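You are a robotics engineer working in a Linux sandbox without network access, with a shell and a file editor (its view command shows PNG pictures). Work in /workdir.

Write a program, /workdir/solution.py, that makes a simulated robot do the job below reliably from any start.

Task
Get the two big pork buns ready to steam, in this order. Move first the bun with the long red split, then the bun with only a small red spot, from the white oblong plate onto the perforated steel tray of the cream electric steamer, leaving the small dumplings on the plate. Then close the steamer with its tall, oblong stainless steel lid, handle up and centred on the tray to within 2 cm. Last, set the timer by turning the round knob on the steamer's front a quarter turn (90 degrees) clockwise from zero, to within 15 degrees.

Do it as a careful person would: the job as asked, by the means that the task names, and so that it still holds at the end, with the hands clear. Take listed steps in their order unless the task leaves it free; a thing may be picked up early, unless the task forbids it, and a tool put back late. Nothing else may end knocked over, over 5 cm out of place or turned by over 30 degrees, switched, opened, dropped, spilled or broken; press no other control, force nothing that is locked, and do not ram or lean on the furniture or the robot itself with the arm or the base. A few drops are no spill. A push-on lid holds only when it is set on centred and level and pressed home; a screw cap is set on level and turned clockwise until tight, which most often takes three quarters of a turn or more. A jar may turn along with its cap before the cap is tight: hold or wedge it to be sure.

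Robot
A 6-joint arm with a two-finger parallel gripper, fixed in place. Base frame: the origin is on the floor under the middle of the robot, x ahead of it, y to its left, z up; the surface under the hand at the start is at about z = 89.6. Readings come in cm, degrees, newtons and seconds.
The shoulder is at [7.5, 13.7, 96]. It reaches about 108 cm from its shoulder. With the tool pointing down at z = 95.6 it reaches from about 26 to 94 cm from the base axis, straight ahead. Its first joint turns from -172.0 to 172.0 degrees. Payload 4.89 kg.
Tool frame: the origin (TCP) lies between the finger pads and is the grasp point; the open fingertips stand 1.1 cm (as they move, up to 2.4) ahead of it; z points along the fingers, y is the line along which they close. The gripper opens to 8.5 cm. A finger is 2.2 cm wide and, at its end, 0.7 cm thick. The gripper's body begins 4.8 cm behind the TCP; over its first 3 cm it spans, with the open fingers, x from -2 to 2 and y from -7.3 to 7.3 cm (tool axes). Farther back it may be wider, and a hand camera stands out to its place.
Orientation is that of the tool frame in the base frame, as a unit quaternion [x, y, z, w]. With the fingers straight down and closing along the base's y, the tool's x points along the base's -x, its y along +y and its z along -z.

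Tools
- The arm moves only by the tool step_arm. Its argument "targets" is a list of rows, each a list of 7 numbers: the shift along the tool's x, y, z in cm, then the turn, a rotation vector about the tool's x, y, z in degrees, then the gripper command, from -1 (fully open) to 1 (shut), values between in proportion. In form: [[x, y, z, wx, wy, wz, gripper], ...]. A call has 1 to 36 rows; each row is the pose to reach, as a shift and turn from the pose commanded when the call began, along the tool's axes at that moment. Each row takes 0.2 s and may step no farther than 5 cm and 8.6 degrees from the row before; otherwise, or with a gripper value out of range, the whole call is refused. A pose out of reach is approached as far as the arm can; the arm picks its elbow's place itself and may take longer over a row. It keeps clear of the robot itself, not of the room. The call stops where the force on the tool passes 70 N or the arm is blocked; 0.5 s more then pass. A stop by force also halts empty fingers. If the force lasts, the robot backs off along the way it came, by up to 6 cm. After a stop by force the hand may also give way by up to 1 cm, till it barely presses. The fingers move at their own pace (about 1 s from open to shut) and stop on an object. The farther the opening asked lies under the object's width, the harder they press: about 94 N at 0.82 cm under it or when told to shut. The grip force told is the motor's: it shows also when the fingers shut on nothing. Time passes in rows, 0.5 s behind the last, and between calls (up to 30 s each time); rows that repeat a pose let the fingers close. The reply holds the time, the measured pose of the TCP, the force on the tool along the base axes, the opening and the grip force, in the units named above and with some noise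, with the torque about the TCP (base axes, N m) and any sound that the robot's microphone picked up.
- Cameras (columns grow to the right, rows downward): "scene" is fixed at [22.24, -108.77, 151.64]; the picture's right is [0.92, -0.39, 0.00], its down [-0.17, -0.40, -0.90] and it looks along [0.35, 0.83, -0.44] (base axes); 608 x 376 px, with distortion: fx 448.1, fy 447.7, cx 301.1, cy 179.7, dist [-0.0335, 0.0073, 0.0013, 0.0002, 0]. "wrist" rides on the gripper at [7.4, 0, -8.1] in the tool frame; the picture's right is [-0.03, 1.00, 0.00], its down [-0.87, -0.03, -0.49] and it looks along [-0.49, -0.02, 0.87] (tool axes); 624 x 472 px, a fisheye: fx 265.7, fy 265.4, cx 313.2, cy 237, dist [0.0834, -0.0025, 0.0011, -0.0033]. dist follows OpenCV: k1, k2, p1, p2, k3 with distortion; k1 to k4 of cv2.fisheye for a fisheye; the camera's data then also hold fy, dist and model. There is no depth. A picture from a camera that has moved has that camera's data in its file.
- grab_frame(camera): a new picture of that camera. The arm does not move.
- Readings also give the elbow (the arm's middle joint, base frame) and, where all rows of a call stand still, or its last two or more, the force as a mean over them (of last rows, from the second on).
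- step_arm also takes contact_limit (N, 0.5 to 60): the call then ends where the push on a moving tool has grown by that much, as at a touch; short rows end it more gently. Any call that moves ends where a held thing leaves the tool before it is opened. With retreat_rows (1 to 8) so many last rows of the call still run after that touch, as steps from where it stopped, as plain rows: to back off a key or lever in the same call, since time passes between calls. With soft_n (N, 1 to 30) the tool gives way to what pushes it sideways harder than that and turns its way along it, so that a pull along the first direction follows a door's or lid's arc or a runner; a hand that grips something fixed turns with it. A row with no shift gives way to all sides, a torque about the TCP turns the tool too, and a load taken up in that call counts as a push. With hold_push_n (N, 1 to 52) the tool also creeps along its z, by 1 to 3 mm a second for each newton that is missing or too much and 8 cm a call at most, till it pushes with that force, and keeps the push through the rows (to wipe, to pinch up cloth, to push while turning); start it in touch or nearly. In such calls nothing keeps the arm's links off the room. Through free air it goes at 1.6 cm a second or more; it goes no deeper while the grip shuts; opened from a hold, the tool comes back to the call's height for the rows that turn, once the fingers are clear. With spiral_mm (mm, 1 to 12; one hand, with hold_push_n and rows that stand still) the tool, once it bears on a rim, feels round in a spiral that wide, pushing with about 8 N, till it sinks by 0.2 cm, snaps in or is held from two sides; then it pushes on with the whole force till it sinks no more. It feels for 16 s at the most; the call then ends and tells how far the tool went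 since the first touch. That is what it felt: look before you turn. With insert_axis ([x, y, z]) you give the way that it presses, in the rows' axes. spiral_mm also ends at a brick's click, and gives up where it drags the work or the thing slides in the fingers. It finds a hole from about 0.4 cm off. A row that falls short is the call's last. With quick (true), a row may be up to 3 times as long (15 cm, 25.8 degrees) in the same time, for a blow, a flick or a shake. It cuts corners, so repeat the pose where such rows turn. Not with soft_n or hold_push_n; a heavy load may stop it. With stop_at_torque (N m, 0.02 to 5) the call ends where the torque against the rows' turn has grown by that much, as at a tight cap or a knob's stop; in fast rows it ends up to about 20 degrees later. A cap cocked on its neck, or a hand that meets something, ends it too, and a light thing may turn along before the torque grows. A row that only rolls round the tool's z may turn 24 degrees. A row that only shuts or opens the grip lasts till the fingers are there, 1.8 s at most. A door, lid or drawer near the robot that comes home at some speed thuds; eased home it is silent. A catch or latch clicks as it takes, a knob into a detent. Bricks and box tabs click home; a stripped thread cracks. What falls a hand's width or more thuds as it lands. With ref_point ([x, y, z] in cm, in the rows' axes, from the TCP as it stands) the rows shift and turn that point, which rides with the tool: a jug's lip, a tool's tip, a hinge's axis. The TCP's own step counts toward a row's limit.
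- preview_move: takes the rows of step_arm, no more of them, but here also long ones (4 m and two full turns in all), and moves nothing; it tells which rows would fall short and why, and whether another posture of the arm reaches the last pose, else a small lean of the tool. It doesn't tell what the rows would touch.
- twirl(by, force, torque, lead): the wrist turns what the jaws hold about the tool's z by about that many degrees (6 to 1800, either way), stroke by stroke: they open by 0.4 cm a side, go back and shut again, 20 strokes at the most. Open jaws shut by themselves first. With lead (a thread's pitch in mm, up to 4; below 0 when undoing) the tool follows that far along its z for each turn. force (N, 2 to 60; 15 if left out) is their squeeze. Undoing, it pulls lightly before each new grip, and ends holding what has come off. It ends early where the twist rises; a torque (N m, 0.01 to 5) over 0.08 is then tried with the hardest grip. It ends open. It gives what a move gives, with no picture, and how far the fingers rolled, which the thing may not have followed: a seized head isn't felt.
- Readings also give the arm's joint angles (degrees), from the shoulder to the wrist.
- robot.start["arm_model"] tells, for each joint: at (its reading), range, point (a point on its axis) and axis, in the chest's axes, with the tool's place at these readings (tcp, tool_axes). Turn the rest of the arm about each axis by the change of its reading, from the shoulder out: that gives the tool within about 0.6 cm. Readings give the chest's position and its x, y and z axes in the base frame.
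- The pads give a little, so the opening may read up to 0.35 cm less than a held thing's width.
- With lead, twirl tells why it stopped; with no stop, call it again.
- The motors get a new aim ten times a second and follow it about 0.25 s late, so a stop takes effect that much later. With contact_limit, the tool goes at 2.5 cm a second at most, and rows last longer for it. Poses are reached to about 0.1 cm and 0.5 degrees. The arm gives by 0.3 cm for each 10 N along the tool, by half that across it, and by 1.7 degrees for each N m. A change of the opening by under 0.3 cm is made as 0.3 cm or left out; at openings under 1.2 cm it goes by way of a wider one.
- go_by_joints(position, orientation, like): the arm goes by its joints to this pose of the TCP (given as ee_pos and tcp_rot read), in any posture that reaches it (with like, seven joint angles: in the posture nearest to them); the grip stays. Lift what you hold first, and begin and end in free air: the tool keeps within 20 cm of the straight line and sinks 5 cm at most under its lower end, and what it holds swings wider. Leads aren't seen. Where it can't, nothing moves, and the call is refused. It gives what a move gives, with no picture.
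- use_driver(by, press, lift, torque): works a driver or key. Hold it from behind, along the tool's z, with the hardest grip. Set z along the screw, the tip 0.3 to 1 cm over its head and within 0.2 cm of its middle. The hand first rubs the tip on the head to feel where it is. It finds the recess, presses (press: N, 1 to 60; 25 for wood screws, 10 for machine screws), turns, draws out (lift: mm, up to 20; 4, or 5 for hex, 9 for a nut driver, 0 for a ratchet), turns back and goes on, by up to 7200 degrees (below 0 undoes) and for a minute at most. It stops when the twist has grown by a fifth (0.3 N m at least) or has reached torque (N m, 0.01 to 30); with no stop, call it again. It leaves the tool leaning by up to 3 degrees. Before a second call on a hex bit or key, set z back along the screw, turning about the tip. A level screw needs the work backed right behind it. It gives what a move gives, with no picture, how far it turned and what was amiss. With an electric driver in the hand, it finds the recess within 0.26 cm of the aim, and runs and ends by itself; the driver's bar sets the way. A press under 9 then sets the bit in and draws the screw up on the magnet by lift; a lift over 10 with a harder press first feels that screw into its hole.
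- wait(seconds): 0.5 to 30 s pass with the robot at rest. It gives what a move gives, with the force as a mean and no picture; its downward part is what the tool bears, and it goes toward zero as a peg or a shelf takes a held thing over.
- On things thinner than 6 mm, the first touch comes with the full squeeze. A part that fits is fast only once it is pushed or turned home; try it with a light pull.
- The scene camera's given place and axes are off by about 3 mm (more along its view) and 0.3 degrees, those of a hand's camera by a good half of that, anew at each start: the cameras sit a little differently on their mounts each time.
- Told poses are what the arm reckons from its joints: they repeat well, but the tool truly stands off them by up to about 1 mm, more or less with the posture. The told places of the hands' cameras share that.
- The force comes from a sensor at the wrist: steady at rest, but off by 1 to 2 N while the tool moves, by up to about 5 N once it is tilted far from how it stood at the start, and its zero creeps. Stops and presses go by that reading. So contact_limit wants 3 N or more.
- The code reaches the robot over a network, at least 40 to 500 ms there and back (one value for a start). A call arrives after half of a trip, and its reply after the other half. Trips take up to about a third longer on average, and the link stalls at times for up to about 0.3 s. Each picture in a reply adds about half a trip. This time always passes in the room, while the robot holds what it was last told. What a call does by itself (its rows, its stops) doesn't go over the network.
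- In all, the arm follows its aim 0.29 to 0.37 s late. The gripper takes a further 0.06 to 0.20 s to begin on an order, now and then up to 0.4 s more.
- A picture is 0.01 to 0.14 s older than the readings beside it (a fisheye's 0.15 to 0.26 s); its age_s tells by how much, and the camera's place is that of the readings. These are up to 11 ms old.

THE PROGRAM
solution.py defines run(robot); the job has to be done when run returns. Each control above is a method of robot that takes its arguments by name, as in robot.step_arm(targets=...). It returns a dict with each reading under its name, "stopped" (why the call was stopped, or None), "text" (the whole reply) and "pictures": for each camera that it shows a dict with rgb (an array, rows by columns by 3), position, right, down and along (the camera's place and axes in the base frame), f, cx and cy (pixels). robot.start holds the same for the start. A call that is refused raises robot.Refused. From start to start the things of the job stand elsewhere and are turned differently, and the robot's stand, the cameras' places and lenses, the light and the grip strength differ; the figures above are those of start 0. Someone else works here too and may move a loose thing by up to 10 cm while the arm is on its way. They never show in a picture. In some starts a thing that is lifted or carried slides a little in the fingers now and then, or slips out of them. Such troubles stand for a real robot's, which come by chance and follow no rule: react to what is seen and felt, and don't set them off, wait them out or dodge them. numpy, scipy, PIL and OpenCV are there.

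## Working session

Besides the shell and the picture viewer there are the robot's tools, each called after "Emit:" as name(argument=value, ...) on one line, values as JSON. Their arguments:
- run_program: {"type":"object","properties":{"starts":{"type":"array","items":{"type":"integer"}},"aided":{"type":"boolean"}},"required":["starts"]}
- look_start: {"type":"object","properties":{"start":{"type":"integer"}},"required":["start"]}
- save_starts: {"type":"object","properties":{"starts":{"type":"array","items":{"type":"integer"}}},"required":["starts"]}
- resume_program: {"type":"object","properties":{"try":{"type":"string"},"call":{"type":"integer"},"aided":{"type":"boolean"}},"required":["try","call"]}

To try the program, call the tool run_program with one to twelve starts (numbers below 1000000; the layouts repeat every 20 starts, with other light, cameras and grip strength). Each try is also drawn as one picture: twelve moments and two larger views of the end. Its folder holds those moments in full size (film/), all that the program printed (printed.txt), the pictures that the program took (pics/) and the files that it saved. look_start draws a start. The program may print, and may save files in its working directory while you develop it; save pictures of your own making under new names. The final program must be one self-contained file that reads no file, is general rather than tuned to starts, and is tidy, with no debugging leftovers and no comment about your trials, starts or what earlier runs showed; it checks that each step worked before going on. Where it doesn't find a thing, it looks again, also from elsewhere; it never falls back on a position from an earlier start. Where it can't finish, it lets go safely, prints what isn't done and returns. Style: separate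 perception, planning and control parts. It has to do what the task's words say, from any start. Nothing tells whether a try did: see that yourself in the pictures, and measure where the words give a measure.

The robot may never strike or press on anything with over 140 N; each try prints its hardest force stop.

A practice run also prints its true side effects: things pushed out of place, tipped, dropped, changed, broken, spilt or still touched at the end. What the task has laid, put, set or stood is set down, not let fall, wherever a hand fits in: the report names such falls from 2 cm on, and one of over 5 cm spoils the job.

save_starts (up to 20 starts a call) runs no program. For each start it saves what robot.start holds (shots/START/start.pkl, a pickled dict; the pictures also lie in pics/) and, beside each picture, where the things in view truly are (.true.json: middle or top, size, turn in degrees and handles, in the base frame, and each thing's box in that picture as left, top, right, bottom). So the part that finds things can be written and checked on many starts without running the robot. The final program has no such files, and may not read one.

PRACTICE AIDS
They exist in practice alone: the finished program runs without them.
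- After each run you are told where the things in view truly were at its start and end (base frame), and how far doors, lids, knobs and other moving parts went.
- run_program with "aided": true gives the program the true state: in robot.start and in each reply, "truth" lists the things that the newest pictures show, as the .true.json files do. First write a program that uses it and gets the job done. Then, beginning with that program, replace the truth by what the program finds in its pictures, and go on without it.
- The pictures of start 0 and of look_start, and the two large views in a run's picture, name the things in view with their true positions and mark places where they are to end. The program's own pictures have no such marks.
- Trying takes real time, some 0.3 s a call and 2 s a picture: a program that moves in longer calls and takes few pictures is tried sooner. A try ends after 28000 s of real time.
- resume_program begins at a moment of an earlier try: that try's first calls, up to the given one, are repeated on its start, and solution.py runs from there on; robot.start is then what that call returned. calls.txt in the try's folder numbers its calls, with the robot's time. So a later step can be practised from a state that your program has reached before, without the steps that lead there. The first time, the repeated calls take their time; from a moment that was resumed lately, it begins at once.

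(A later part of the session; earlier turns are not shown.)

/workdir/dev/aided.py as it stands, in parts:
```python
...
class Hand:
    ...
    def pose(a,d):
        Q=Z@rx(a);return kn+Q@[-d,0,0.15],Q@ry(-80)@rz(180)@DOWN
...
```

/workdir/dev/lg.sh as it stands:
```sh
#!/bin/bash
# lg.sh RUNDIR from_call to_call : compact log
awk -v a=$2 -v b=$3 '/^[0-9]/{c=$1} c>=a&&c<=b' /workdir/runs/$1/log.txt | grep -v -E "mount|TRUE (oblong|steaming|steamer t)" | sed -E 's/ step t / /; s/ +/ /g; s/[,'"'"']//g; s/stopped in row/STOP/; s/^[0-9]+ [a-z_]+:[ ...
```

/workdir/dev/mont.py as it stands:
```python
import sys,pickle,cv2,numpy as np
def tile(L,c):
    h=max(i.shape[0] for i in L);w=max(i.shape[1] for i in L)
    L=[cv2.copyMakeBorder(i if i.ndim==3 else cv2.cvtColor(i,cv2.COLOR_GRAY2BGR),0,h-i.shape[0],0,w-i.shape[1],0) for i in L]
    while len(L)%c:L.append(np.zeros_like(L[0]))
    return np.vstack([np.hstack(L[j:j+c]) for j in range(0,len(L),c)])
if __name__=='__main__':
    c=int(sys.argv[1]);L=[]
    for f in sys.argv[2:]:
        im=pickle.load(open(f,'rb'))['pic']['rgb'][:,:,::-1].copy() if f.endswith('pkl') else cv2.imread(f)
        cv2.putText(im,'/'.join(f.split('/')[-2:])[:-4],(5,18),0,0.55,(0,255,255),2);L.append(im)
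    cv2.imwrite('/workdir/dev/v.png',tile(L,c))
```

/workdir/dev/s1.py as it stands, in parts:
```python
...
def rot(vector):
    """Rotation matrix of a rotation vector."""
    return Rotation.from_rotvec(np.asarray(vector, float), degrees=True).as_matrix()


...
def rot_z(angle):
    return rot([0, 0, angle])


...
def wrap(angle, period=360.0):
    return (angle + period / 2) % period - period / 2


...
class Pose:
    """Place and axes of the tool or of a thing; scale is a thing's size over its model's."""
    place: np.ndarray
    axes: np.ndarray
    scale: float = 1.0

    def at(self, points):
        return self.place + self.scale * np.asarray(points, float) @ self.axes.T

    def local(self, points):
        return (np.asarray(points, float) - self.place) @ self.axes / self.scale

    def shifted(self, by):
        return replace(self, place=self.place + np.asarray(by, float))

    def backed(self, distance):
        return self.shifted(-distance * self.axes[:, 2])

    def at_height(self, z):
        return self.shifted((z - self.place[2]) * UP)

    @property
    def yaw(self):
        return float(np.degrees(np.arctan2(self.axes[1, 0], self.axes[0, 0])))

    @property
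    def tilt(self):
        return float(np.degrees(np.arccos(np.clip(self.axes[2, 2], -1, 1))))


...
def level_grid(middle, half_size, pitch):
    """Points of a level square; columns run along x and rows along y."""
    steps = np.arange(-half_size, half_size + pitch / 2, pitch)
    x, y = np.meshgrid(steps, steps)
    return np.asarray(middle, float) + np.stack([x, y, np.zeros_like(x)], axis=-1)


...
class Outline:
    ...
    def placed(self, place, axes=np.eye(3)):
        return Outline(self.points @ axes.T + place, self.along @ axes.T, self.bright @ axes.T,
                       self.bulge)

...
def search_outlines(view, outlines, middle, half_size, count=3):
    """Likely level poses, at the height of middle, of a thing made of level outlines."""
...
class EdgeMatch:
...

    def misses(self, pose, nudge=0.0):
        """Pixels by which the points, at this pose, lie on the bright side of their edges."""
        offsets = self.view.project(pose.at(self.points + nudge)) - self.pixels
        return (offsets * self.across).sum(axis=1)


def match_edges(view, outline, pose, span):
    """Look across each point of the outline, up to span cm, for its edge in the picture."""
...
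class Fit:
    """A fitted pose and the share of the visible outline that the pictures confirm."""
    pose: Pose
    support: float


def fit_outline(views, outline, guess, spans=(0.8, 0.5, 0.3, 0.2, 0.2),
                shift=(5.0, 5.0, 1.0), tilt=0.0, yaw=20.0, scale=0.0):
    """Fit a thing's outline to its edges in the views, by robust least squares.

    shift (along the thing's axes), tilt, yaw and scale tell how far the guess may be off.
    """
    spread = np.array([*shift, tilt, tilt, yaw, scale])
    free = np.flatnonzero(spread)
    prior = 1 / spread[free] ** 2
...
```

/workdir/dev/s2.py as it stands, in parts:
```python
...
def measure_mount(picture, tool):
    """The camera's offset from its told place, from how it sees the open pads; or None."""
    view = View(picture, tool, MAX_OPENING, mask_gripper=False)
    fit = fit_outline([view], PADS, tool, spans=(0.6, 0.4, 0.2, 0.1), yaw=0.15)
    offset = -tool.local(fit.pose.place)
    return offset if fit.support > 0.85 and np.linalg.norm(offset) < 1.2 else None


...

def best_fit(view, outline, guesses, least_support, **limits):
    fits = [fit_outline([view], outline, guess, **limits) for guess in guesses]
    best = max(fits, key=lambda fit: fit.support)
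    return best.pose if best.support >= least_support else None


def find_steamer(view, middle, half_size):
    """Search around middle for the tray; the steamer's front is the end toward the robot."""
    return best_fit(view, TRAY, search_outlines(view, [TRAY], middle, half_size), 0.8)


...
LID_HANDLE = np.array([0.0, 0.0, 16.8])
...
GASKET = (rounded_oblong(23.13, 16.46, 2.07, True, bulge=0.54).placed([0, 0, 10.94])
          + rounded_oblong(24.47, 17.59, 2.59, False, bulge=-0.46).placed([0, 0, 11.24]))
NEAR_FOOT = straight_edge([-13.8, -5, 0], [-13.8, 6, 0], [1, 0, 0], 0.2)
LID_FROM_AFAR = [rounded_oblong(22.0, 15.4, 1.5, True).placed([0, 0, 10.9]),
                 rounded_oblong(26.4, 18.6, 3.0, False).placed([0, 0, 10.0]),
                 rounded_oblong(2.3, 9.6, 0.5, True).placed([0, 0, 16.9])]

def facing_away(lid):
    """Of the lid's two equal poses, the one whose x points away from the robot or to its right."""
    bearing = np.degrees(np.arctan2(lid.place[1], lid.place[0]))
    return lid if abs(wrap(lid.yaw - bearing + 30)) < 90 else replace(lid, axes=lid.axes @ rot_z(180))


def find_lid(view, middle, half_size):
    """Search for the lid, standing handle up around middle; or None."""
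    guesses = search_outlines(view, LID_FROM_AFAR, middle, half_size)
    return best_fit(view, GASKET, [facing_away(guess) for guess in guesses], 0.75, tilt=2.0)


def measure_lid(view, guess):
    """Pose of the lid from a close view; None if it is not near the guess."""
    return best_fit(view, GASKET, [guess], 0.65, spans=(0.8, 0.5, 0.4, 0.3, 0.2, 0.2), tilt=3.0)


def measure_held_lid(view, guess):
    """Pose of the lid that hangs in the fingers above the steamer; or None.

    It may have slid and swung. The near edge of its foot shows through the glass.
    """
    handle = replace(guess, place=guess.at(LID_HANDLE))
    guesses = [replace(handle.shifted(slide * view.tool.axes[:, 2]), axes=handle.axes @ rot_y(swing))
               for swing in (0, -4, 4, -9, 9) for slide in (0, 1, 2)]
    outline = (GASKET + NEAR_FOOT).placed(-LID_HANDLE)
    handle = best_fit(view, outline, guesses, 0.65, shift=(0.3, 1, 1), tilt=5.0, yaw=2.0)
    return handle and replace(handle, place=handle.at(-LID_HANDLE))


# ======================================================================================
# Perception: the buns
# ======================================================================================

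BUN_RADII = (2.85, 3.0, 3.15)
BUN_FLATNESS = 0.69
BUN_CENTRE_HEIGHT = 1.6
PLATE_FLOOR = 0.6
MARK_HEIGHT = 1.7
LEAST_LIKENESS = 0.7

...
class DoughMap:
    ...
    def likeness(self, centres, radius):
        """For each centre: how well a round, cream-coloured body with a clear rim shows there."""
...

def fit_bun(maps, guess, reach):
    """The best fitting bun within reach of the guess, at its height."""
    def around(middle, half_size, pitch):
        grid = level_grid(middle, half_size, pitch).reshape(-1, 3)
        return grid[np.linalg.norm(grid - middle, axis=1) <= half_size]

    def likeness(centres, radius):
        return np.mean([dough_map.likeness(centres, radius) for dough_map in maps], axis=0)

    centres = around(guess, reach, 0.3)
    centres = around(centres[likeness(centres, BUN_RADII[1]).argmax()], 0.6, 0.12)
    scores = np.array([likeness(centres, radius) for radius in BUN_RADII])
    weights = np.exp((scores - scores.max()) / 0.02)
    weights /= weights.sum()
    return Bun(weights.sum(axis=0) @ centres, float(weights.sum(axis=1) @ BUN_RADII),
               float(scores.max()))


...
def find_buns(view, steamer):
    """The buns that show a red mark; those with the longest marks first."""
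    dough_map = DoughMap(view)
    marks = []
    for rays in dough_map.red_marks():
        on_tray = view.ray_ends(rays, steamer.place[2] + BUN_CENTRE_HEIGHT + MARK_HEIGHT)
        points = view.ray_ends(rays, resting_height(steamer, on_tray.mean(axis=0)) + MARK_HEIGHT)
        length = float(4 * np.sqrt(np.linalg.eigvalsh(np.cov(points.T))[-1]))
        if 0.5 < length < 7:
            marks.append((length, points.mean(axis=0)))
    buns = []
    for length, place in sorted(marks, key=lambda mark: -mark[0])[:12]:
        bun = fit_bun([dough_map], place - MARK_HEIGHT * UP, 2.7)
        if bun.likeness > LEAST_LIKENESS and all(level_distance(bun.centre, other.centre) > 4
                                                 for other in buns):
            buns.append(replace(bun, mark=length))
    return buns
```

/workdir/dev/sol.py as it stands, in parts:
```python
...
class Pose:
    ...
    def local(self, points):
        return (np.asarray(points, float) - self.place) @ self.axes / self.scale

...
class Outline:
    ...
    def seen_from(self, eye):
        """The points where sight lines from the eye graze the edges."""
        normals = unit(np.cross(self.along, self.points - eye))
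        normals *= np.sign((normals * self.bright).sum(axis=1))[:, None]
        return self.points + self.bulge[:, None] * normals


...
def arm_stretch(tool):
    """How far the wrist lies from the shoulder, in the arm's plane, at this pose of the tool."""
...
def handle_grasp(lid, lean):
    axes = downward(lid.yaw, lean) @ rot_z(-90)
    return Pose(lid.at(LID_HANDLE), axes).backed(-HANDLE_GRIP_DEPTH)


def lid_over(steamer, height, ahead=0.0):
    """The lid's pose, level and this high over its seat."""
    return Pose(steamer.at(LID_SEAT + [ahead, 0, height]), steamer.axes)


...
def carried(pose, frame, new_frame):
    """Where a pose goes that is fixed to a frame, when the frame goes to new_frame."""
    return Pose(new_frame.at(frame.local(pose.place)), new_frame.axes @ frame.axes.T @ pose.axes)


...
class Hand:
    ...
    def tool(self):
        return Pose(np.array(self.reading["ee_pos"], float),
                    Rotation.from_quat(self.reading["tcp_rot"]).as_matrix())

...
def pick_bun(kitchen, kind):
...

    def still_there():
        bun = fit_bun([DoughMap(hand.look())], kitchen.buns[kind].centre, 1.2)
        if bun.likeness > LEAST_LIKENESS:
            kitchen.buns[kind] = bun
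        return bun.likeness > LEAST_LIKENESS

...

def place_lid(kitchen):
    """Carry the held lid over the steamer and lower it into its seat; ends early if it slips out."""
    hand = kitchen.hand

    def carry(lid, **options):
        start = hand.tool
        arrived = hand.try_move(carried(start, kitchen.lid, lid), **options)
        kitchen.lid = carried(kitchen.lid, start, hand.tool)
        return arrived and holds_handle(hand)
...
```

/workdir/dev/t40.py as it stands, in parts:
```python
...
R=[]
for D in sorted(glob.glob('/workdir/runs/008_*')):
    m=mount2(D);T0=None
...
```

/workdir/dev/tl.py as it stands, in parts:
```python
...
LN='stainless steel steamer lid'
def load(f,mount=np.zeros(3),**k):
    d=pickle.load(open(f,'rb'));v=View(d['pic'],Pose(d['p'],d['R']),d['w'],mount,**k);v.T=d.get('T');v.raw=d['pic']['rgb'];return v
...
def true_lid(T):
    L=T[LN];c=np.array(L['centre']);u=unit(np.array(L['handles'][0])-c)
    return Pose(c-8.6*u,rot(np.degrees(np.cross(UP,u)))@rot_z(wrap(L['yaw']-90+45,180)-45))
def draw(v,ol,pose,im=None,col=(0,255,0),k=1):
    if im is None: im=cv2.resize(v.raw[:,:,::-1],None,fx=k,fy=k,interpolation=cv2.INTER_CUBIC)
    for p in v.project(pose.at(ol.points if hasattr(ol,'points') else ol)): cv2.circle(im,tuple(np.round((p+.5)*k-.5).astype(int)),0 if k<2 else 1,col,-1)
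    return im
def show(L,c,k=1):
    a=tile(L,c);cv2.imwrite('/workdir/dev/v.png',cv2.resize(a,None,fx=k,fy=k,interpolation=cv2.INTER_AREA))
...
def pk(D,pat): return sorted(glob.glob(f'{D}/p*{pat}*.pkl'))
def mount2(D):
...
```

```bash
cd /workdir/dev && mkdir -p old && cp s?.py old/ && python3 - <<'E'
import re
def sub(s,a,b):
    assert s.count(a)==1,(s.count(a),a)
    return s.replace(a,b)
s=open('s1.py').read()
s=sub(s,'''    """Place and axes of the tool or of a thing; scale is a thing's size over its model's."""
    place: np.ndarray
    axes: np.ndarray
    scale: float = 1.0
''','''    """Place and axes of the tool or of a thing."""
    place: np.ndarray
    axes: np.ndarray
''')
s=sub(s,"self.place + self.scale * np.asarray","self.place + np.asarray")
s=sub(s," @ self.axes / self.scale"," @ self.axes")
s=sub(s,'''    def backed(self, distance):''','''    def turned(self, vector, pivot=(0, 0, 0)):
        """The pose turned about a pivot; the rotation vector and the pivot are in its own axes."""
        axes = self.axes @ rot(vector)
        return Pose(self.at(pivot) - axes @ pivot, axes)

    def backed(self, distance):''')
s=sub(s,'''    def misses(self, pose, nudge=0.0):''','''    def misses(self, pose):''')
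s=sub(s,"pose.at(self.points + nudge)","pose.at(self.points)")
i=s.index('def fit_outline(')
s=s[:i]+'''def fit_outline(view, outline, guess, spans=(0.8, 0.5, 0.3, 0.2, 0.2),
                shift=(5.0, 5.0, 1.0), tilt=0.0, yaw=20.0):
    """Fit a thing's outline to its edges in the view, by robust least squares.

    shift (along the thing's axes), tilt and yaw tell how far the guess may be off.
    """
    spread = np.array([*shift, tilt, tilt, yaw])
    free = np.flatnonzero(spread)
    prior = 1 / spread[free] ** 2

    def moved(x):
        return Pose(guess.at(x[:3]), guess.axes @ rot(x[3:]))

    x = np.zeros(6)
    for span in spans:
        match = match_edges(view, outline, moved(x), span)
        for _ in range(3):
            misses = match.misses(moved(x))
            slopes = np.stack([(match.misses(moved(x + 1e-3 * np.eye(6)[k])) - misses) / 1e-3
                               for k in free], axis=1)
            weighted = slopes.T * match.weights / (1 + (misses / (8 * span)) ** 2) ** 2
            x[free] -= np.linalg.solve(weighted @ slopes + np.diag(prior),
                                       weighted @ misses + prior * x[free])
    confirmed = (np.abs(match.misses(moved(x))) < 1.5) & (match.weights > 0.2)
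    return Fit(moved(x), float(confirmed.sum() / max(match.in_view.sum(), 0.4 * len(confirmed))))


def best_fit(view, outline, guesses, least_support, **limits):
    """The pose that fits best when starting from these guesses; None if none fits well."""
    fits = [fit_outline(view, outline, guess, **limits) for guess in guesses]
    best = max(fits, key=lambda fit: fit.support)
    return best.pose if best.support >= least_support else None


'''
s=sub(s,"that the pictures confirm","that the picture confirms")
open('s1.py','w').write(s)

s=open('s2.py').read()
i=s.index('def best_fit(');j=s.index('def find_steamer(')
s=s[:i]+s[j:]
s=s.replace('fit_outline([view],','fit_outline(view,')
i=s.index('def facing_away(');j=s.index('# ====',i)
s=s[:i]+'''def facing_away(lid):
    """Of the lid's two equal poses, the one whose x points away from the robot or to its right."""
    bearing = np.degrees(np.arctan2(lid.place[1], lid.place[0]))
    return lid if abs(wrap(lid.yaw - bearing + 30)) < 90 else lid.turned([0, 0, 180])


def lid_variants(lid):
    """The lid's pose, and poses a little shifted or tilted from it."""
    ways = np.array([[1, 0, 0], [-1, 0, 0], [0, 1, 0], [0, -1, 0]])
    return ([lid] + [lid.shifted(0.7 * way) for way in ways]
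            + [lid.turned(6 * way, pivot=GASKET.points.mean(axis=0)) for way in ways])


def find_lid(view, middle, half_size):
    """Search for the lid, standing handle up around middle; or None."""
    found = search_outlines(view, LID_FROM_AFAR, middle, half_size)
    guesses = [guess for lid in found for guess in lid_variants(facing_away(lid))]
    return best_fit(view, GASKET, guesses, 0.75, tilt=2.0)


def measure_lid(view, guess):
    """Pose of the lid from a close view; None if it is not near the guess."""
    return best_fit(view, GASKET, lid_variants(guess), 0.7, spans=(0.8, 0.5, 0.4, 0.3, 0.2, 0.2),
                    tilt=3.0)


def measure_held_lid(view, guess):
    """Pose of the lid that hangs in the fingers, where it may have slid and swung; or None.

    The near edge of its foot shows through the glass.
    """
    handle = replace(guess, place=guess.at(LID_HANDLE))
    guesses = [handle.shifted(slide * view.tool.axes[:, 2]).turned([0, swing, 0])
               for swing in range(-9, 25, 3) for slide in (0, 0.8, 1.6)]
    outline = (GASKET + NEAR_FOOT).placed(-LID_HANDLE)
    handle = best_fit(view, outline, guesses, 0.68, shift=(0.3, 1, 1), tilt=5.0, yaw=2.0)
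    return handle and replace(handle, place=handle.at(-LID_HANDLE))


'''+s[j:]
i=s.index('def fit_bun(');j=s.index('    weights = np.exp',i)
s=s[:i]+'''def fit_bun(dough_map, guess, reach):
    """The best fitting bun within reach of the guess, at its height."""
    def around(middle, half_size, pitch):
        grid = level_grid(middle, half_size, pitch).reshape(-1, 3)
        return grid[np.linalg.norm(grid - middle, axis=1) <= half_size]

    centres = around(guess, reach, 0.3)
    centres = around(centres[dough_map.likeness(centres, BUN_RADII[1]).argmax()], 0.6, 0.12)
    scores = np.array([dough_map.likeness(centres, radius) for radius in BUN_RADII])
'''+s[j:]
s=sub(s,'fit_bun([dough_map],','fit_bun(dough_map,')
s=sub(s,'LEAST_LIKENESS = 0.7','LEAST_LIKENESS = 0.85')
open('s2.py','w').write(s)
E
cat > t41.py <<'E'
from tl import *
# held lid at the front station and elsewhere
for D in sorted(glob.glob('/workdir/runs/008_*')):
    m=mount2(D);F=pk(D,'');out=[]
    g=None
    for f in F:
        n=os.path.basename(f)
        if 'still_there' in n:
            v=load(f,m)
            if v.opening<6.1 and LN in v.T: g=(v.tool,facing_away(true_lid(v.T)))
        if ('place_lid' in n or 'measure' in n) and len(out)<3:
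            v=load(f,m);guess=carried(g[1],g[0],v.tool)
            handle=replace(guess,place=guess.at(LID_HANDLE));t=time.time()
            fits=[fit_outline(v,(GASKET+NEAR_FOOT).placed(-LID_HANDLE),handle.shifted(s*v.tool.axes[:,2]).turned([0,w,0]),shift=(.3,1,1),tilt=5,yaw=2) for w in range(-9,25,3) for s in (0,.8,1.6)]
            b=max(fits,key=lambda x:x.support);foot=b.pose.at(-LID_HANDLE)
            o=max([x.support for x in fits if np.linalg.norm(x.pose.at(-LID_HANDLE)-foot)>.6])
            c=b.pose.at([0,0,8.6-16.8])-v.T[LN]['centre']
            out.append('s%.2f/%.2f t%.0f(%d) e%s'%(b.support,o,b.pose.tilt,v.T[LN]['tilt'],c.round(1)))
    print(D[-2:],' | '.join(out),'%.1fs'%(time.time()-t))
for x in (82,85,88,91,93):
  for y,yaw in ((0,0),(8,6),(-6,-8)):
    st=Pose(np.array([x,y,102.5]),rot_z(yaw))
    print(x,y,[next((l for l in range(0,45,2) if arm_stretch(handle_grasp(lid_over(st,*a),l))<80),None) for a in ((3.5,0),(12,-7),(7,0))],end='; ')
  print()
E
python3 t41.py
```

```text
20 s0.73/0.73 t5(5) e[0.  0.1 0. ] | s0.91/0.61 t5(5) e[0.1 0.2 0. ] | s0.83/0.75 t2(1) e[0.2 0.1 0.4] 0.3s
21 s0.75/0.65 t6(6) e[ 0.1 -0.   0.1] | s0.90/0.66 t11(10) e[ 0.1 -0.   0.1] | s0.83/0.78 t1(1) e[-0.1 -0.   0.1] 0.3s
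24 s0.72/0.69 t1(2) e[-0.1 -0.   0.1] | s0.92/0.61 t4(3) e[0.1 0.  0.2] | s0.84/0.72 t6(1) e[-0.7 -0.1  0.1] 0.3s
26 s0.83/0.79 t9(5) e[-0.5  0.   1.6] | s0.93/0.75 t5(5) e[0.2 0.1 0.2] | s0.86/0.80 t4(3) e[0.2 0.1 0.5] 0.3s
27 s0.74/0.73 t4(4) e[ 0.1  0.  -0. ] | s0.91/0.73 t5(5) e[0.1 0.  0. ] | s0.82/0.81 t2(0) e[0.  0.  0.1] 0.3s
28 s0.77/0.77 t18(11) e[-0.2 -0.1  1.5] | s0.89/0.76 t15(14) e[ 0.2 -0.   0.2] | s0.90/0.75 t14(14) e[ 0.1 -0.1  0.2] 0.3s
29 s0.72/0.71 t3(3) e[-0.  0.  0.] | s0.90/0.61 t4(3) e[ 0.2 -0.   0.2] | s0.82/0.76 t9(1) e[-1.  -0.1 -0.1] 0.3s
32 s0.73/0.71 t2(2) e[-0.   0.   0.1] | s0.89/0.64 t3(2) e[ 0.1 -0.   0.1] | s0.87/0.76 t0(1) e[ 0.  -0.1  0.1] 0.3s
34 s0.79/0.72 t1(1) e[ 1.8 -0.3 -1.5] | s0.85/0.78 t1(1) e[-0.1  0.   0.1] | s0.84/0.77 t0(0) e[-0.1  0.   0.1] 0.3s
35 s0.74/0.69 t0(0) e[ 0. -0.  0.] | s0.86/0.79 t0(0) e[-0.2 -0.1  0.1] | s0.85/0.76 t0(1) e[-0.1 -0.1  0.1] 0.3s
36 s0.92/0.82 t2(3) e[-0.5  0.  -0.3] | s0.88/0.80 t3(3) e[-0.1  0.1  0.2] | s0.88/0.76 t5(4) e[-0.2 -0.   0.1] 0.3s
38 s0.73/0.73 t1(0) e[ 1.9 -0.1 -1.9] | s0.84/0.66 t0(0) e[-0.2 -0.   0.1] | s0.83/0.76 t1(0) e[-0. -0.  0.] 0.4s
82 0 [4, 6, 10]; 82 8 [6, 6, 10]; 82 -6 [6, 6, 10]; 
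85 0 [10, 10, 14]; 85 8 [10, 10, 16]; 85 -6 [10, 10, 16]; 
88 0 [16, 16, 20]; 88 8 [16, 16, 20]; 88 -6 [16, 16, 20]; 
91 0 [20, 20, 26]; 91 8 [22, 20, 26]; 91 -6 [22, 20, 26]; 
93 0 [24, 24, 30]; 93 8 [26, 24, 30]; 93 -6 [26, 24, 30]; 
```

```bash
cd /workdir/dev && cat > t42.py <<'E'
from tl import *
import pickle
def cases():
    C=[]
    for D in sorted(glob.glob('/workdir/runs/00[78]_*')):
        m=mount2(D);g=None;k=0
        for f in pk(D,''):
            n=os.path.basename(f)
            if 'still_there' in n:
                v=load(f,m)
                if 5.5<v.opening<6.1 and LN in v.T:
                    t=facing_away(true_lid(v.T));g=(v.tool,measure_lid(v,t) or t,f);k=0
            if ('place_lid' in n or 'measure' in n):
                v=load(f,m);C.append((D[-2:]+':%d'%k,f,m,carried(g[1],g[0],v.tool),g[2]));k+=1
    return C
if __name__=='__main__':
    C=cases();pickle.dump(C,open('held.pkl','wb'));print(len(C))
    L=[]
    for name,f,m,guess,ref in C:
        if name in('34:0','29:2'):
            v=load(f,m);p=measure_held_lid(v,guess);o=GASKET+NEAR_FOOT
            L+=[v.raw[:,:,::-1].copy(),draw(v,o.seen_from(p.local(v.place)),p)]
    show(L,2)
E
python3 t42.py
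```

```text
51
```

View /workdir/dev/v.png

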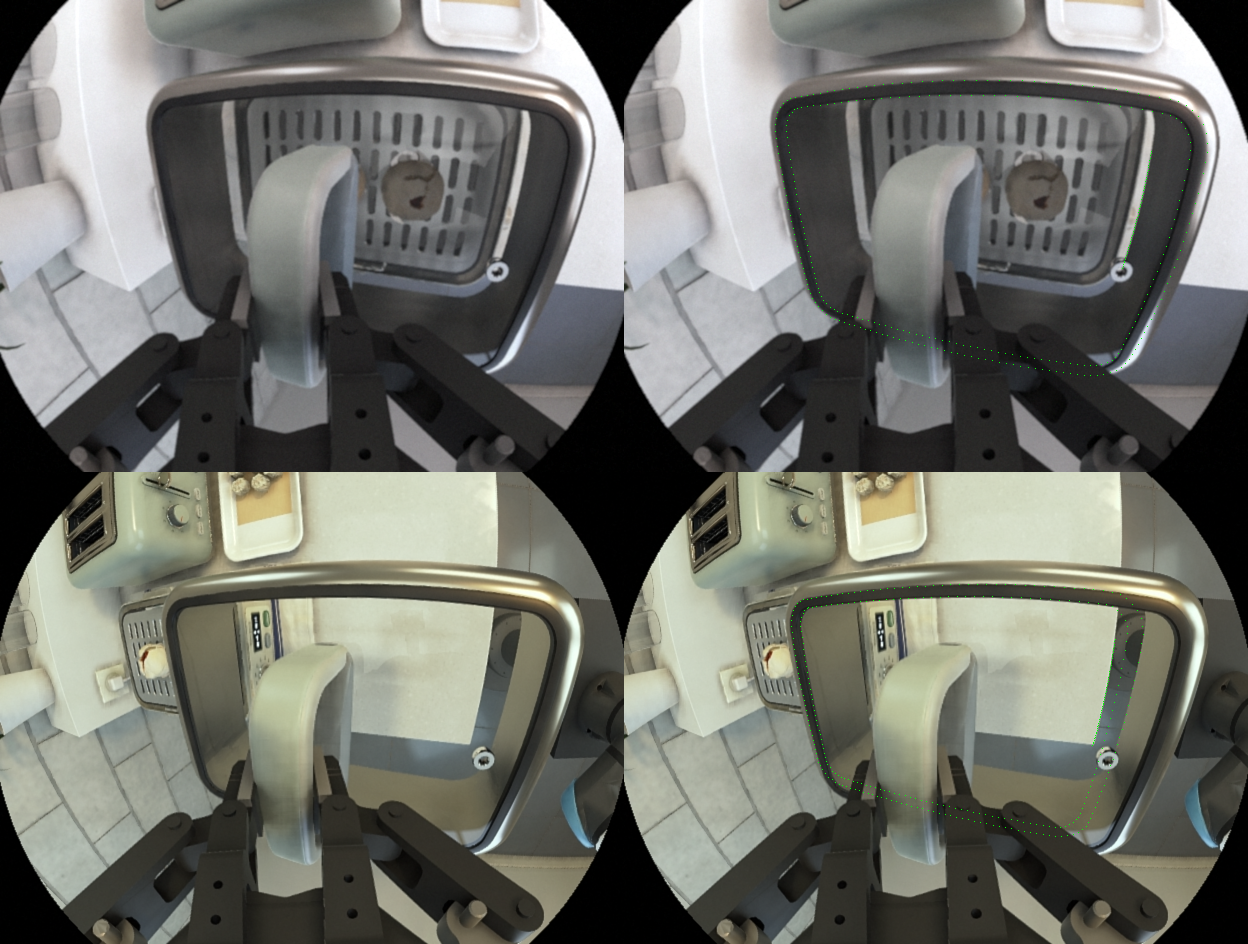

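```bash
cd /workdir/dev && cat > t43.py <<'E'
from tl import *
C=pickle.load(open('held.pkl','rb'))
V=[(n,load(f,m),g) for n,f,m,g,r in C]
H=np.array([v.tool.local(true_lid(v.T).at(LID_HANDLE)) for n,v,g in V]);print('true handle in tool',H.mean(0),H.std(0),H.min(0),H.max(0))
H=np.array([v.tool.local(g.at(LID_HANDLE)) for n,v,g in V]);print('guess',H.mean(0),H.std(0))
def ev(name,fn):
    E=[];S=[];O=[]
    for n,v,g in V:
        p,s,o=fn(v,g);t=true_lid(v.T);E.append(p.at(-LID_HANDLE)-t.place);S.append(s);O.append(s-o)
    E=np.array(E);w=np.abs(E).max(1).argsort()[::-1][:3]
    print(name,'mean',E.mean(0),'sd',E.std(0),'worst',[(V[i][0],E[i].round(1).tolist()) for i in w],'s',np.percentile(S,[0,10,50]),'gap',np.percentile(O,[0,10,50]))
def mk(sx,second,centre=True):
    def fn(v,g):
        h=replace(g,place=g.at(LID_HANDLE))
        if centre:h=replace(h,place=v.tool.at(v.tool.local(h.place)*[1,0,1]))
        fits=[fit_outline(v,GASKET.placed(-LID_HANDLE),h.shifted(s*v.tool.axes[:,2]).turned([0,w,0]),shift=(sx,1,1),tilt=5,yaw=2) for w in range(-9,25,3) for s in (0,.8,1.6)]
        b=max(fits,key=lambda x:x.support);foot=b.pose.at(-LID_HANDLE)
        o=max([x.support for x in fits if np.linalg.norm(x.pose.at(-LID_HANDLE)-foot)>.7]+[0]);p=b.pose
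        if second: p=fit_outline(v,(GASKET+NEAR_FOOT).placed(-LID_HANDLE),p,spans=(.6,.4,.2,.2),shift=(second,1,1),tilt=5,yaw=2).pose
        return p,b.support,o
    return fn
ev('g0',mk(0,0));ev('g.02',mk(.02,0));ev('g.3',mk(.3,0));ev('g0+f.3',mk(0,.3));ev('g0+f.03',mk(0,.03))
E
python3 t43.py
```

```text
true handle in tool [-0.   -0.02  0.04] [0.06 0.03 0.5 ] [-0.11 -0.09 -0.41] [0.15 0.09 1.8 ]
guess [ 0.02  0.12 -0.31] [0.03 0.41 0.28]
g0 mean [-0.   -0.02  0.16] sd [0.13 0.13 0.11] worst [('24:2', [0.0, -0.4, 0.3]), ('26:2', [0.4, -0.1, 0.4]), ('t3:1', [-0.2, 0.1, 0.4])] s [0.76 0.8  0.88] gap [0.03 0.05 0.15]
g.02 mean [-0.01 -0.02  0.15] sd [0.13 0.12 0.11] worst [('24:2', [0.0, -0.5, 0.3]), ('26:2', [0.4, -0.1, 0.4]), ('33:2', [0.0, -0.4, 0.3])] s [0.77 0.8  0.88] gap [0.02 0.05 0.15]
g.3 mean [ 0.   -0.03  0.14] sd [0.12 0.13 0.12] worst [('24:2', [0.0, -0.4, 0.3]), ('26:2', [0.4, -0.2, 0.4]), ('26:3', [0.3, -0.2, 0.4])] s [0.76 0.8  0.88] gap [0.02 0.06 0.15]
g0+f.3 mean [-0.01 -0.03  0.15] sd [0.12 0.12 0.13] worst [('26:3', [0.2, -0.2, 0.5]), ('26:2', [0.3, -0.2, 0.5]), ('24:2', [-0.1, -0.5, 0.4])] s [0.76 0.8  0.88] gap [0.03 0.05 0.15]
g0+f.03 mean [-0.02  0.03  0.13] sd [0.1  0.1  0.08] worst [('26:3', [0.0, 0.2, 0.3]), ('26:2', [0.2, 0.2, 0.3]), ('20:1', [0.0, 0.3, -0.0])] s [0.76 0.8  0.88] gap [0.03 0.05 0.15]
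```

```bash
cd /workdir/dev && cat > t44.py <<'E'
from tl import *
C=pickle.load(open('held.pkl','rb'))
V=[(n,load(f,m),g) for n,f,m,g,r in C]
O=GASKET.placed(-LID_HANDLE);P=GASKET.points
R={}
for n,v,g in V:
    h=replace(g,place=v.tool.at(v.tool.local(g.at(LID_HANDLE))*[1,0,1]));t=true_lid(v.T)
    fits=[fit_outline(v,O,h.shifted(s*v.tool.axes[:,2]).turned([0,w,0]),shift=(0,1,1),tilt=5,yaw=2) for w in range(-9,25,3) for s in (0,.8,1.6)]
    rows=[]
    for f in fits:
        m=match_edges(v,O,f.pose,.2);ms=m.misses(f.pose);ok=(abs(ms)<1.5)&(m.weights>.2);iv=m.in_view
        d=1/np.linalg.norm(f.pose.at(O.points)-v.place,axis=1)
        soft=np.exp(-ms**2/2)*(m.weights>.2)
        sides=[ok[s&iv].mean() for s in (P[:,0]<-10,P[:,0]>10,P[:,1]<-7)]
        rows.append([np.linalg.norm(f.pose.at(-LID_HANDLE)-t.place),f.support,(ok*d).sum()/(iv*d).sum(),soft.sum()/iv.sum(),(soft*d).sum()/(iv*d).sum(),min(sides)])
    rows=np.array(rows)
    for k,name in enumerate(('plain','dist','soft','softd','minside'),1):
        b=rows[:,k].argmax();R.setdefault(name,[]).append((rows[b,0],rows[b,k],rows[b,k]-rows[rows[:,0]>.8,k].max(),rows[b,k]-rows[rows[:,0]>1.5,k].max()))
for k,r in R.items():
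    r=np.array(r);print(k,'err',np.percentile(r[:,0],[50,90,100]),'s',np.percentile(r[:,1],[0,10,50]),'gap.8',np.percentile(r[:,2],[0,10,50]),'gap1.5',np.percentile(r[:,3],[0,10,50]))
E
python3 t44.py; ./lg.sh 008_start26 75 125 | grep -v -E "dumpl|toaster" | cut -c1-110
```

```text
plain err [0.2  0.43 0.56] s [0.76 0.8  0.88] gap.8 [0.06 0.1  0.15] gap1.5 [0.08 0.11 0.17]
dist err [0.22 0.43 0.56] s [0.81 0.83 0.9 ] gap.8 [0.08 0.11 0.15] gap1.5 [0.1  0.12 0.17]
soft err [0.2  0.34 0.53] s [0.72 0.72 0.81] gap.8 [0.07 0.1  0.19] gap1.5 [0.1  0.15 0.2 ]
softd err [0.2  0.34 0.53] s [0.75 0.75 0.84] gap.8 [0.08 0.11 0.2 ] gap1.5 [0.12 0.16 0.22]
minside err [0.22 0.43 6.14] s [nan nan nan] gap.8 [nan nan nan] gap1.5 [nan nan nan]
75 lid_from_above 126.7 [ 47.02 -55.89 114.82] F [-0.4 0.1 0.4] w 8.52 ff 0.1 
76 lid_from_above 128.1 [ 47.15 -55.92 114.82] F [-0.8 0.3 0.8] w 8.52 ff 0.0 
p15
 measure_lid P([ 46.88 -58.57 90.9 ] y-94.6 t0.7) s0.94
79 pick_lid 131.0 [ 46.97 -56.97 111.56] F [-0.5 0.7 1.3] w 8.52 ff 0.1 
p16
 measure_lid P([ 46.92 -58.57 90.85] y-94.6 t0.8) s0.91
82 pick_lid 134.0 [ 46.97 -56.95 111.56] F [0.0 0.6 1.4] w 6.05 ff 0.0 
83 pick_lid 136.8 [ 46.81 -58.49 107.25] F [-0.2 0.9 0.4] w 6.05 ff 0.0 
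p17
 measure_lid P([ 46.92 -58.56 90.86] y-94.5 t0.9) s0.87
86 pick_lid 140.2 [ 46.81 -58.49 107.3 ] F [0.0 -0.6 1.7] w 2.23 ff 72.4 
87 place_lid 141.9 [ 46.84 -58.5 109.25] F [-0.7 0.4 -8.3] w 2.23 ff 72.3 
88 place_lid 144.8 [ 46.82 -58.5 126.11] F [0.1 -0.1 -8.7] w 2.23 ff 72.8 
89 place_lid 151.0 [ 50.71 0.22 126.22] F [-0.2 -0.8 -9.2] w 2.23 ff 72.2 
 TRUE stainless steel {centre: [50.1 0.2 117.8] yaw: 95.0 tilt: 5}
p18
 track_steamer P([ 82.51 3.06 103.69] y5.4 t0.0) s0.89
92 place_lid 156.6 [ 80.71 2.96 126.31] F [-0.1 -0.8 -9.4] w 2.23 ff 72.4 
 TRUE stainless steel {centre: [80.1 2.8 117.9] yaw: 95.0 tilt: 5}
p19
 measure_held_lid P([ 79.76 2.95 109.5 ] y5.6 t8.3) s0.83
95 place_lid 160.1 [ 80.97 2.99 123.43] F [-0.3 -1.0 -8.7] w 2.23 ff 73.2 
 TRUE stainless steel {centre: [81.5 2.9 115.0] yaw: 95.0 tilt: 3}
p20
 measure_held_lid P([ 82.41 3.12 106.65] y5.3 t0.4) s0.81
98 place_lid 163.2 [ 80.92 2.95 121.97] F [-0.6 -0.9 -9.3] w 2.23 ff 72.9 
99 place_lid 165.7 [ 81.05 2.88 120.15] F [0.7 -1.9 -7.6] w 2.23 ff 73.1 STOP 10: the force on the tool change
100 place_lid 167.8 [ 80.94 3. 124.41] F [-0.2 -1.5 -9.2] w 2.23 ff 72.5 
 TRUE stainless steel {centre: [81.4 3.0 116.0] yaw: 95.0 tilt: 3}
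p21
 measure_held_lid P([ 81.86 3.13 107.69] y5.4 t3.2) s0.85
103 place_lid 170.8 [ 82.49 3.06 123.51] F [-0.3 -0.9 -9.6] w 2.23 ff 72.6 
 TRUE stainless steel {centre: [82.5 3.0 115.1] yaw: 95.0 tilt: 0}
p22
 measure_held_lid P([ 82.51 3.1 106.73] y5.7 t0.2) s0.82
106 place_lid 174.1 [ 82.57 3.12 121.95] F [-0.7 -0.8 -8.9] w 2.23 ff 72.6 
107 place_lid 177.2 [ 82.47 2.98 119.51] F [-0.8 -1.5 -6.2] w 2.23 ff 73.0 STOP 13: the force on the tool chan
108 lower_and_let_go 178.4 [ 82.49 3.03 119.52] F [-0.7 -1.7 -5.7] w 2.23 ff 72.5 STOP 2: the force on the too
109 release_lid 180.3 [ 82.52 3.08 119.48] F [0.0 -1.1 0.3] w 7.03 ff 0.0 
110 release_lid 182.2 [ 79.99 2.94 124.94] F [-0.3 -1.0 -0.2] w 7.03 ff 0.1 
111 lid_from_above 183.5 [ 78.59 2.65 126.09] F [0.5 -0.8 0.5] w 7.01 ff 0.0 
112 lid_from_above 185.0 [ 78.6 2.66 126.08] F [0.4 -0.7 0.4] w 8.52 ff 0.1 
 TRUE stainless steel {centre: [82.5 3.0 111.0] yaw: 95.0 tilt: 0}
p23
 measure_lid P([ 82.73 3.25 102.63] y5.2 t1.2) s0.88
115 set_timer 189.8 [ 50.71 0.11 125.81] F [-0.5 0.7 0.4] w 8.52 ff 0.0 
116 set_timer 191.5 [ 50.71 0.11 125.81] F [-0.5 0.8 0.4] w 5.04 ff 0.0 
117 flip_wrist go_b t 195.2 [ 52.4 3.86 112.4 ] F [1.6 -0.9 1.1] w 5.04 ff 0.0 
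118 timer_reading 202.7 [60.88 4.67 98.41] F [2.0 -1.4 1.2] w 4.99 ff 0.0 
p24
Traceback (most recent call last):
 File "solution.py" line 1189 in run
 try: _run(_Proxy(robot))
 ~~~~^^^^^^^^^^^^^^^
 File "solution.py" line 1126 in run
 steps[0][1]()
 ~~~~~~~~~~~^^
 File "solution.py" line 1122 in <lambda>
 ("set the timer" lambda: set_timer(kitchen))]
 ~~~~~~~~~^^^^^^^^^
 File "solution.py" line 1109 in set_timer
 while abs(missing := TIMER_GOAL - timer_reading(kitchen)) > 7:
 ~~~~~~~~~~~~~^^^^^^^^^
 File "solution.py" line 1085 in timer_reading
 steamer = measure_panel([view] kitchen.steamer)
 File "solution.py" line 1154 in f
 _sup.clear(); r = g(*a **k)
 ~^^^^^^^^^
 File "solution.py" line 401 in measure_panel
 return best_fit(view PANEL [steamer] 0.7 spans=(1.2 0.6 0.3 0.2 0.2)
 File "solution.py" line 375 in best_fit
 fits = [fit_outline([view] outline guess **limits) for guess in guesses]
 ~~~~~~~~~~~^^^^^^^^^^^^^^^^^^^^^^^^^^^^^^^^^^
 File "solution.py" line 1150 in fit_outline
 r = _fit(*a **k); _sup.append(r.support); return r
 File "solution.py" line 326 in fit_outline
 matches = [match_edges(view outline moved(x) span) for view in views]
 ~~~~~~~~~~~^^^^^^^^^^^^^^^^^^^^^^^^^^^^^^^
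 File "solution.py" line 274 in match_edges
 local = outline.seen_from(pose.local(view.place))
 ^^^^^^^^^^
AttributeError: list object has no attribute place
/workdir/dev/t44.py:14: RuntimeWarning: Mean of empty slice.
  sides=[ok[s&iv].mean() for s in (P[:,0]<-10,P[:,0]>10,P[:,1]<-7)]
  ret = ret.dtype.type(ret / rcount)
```

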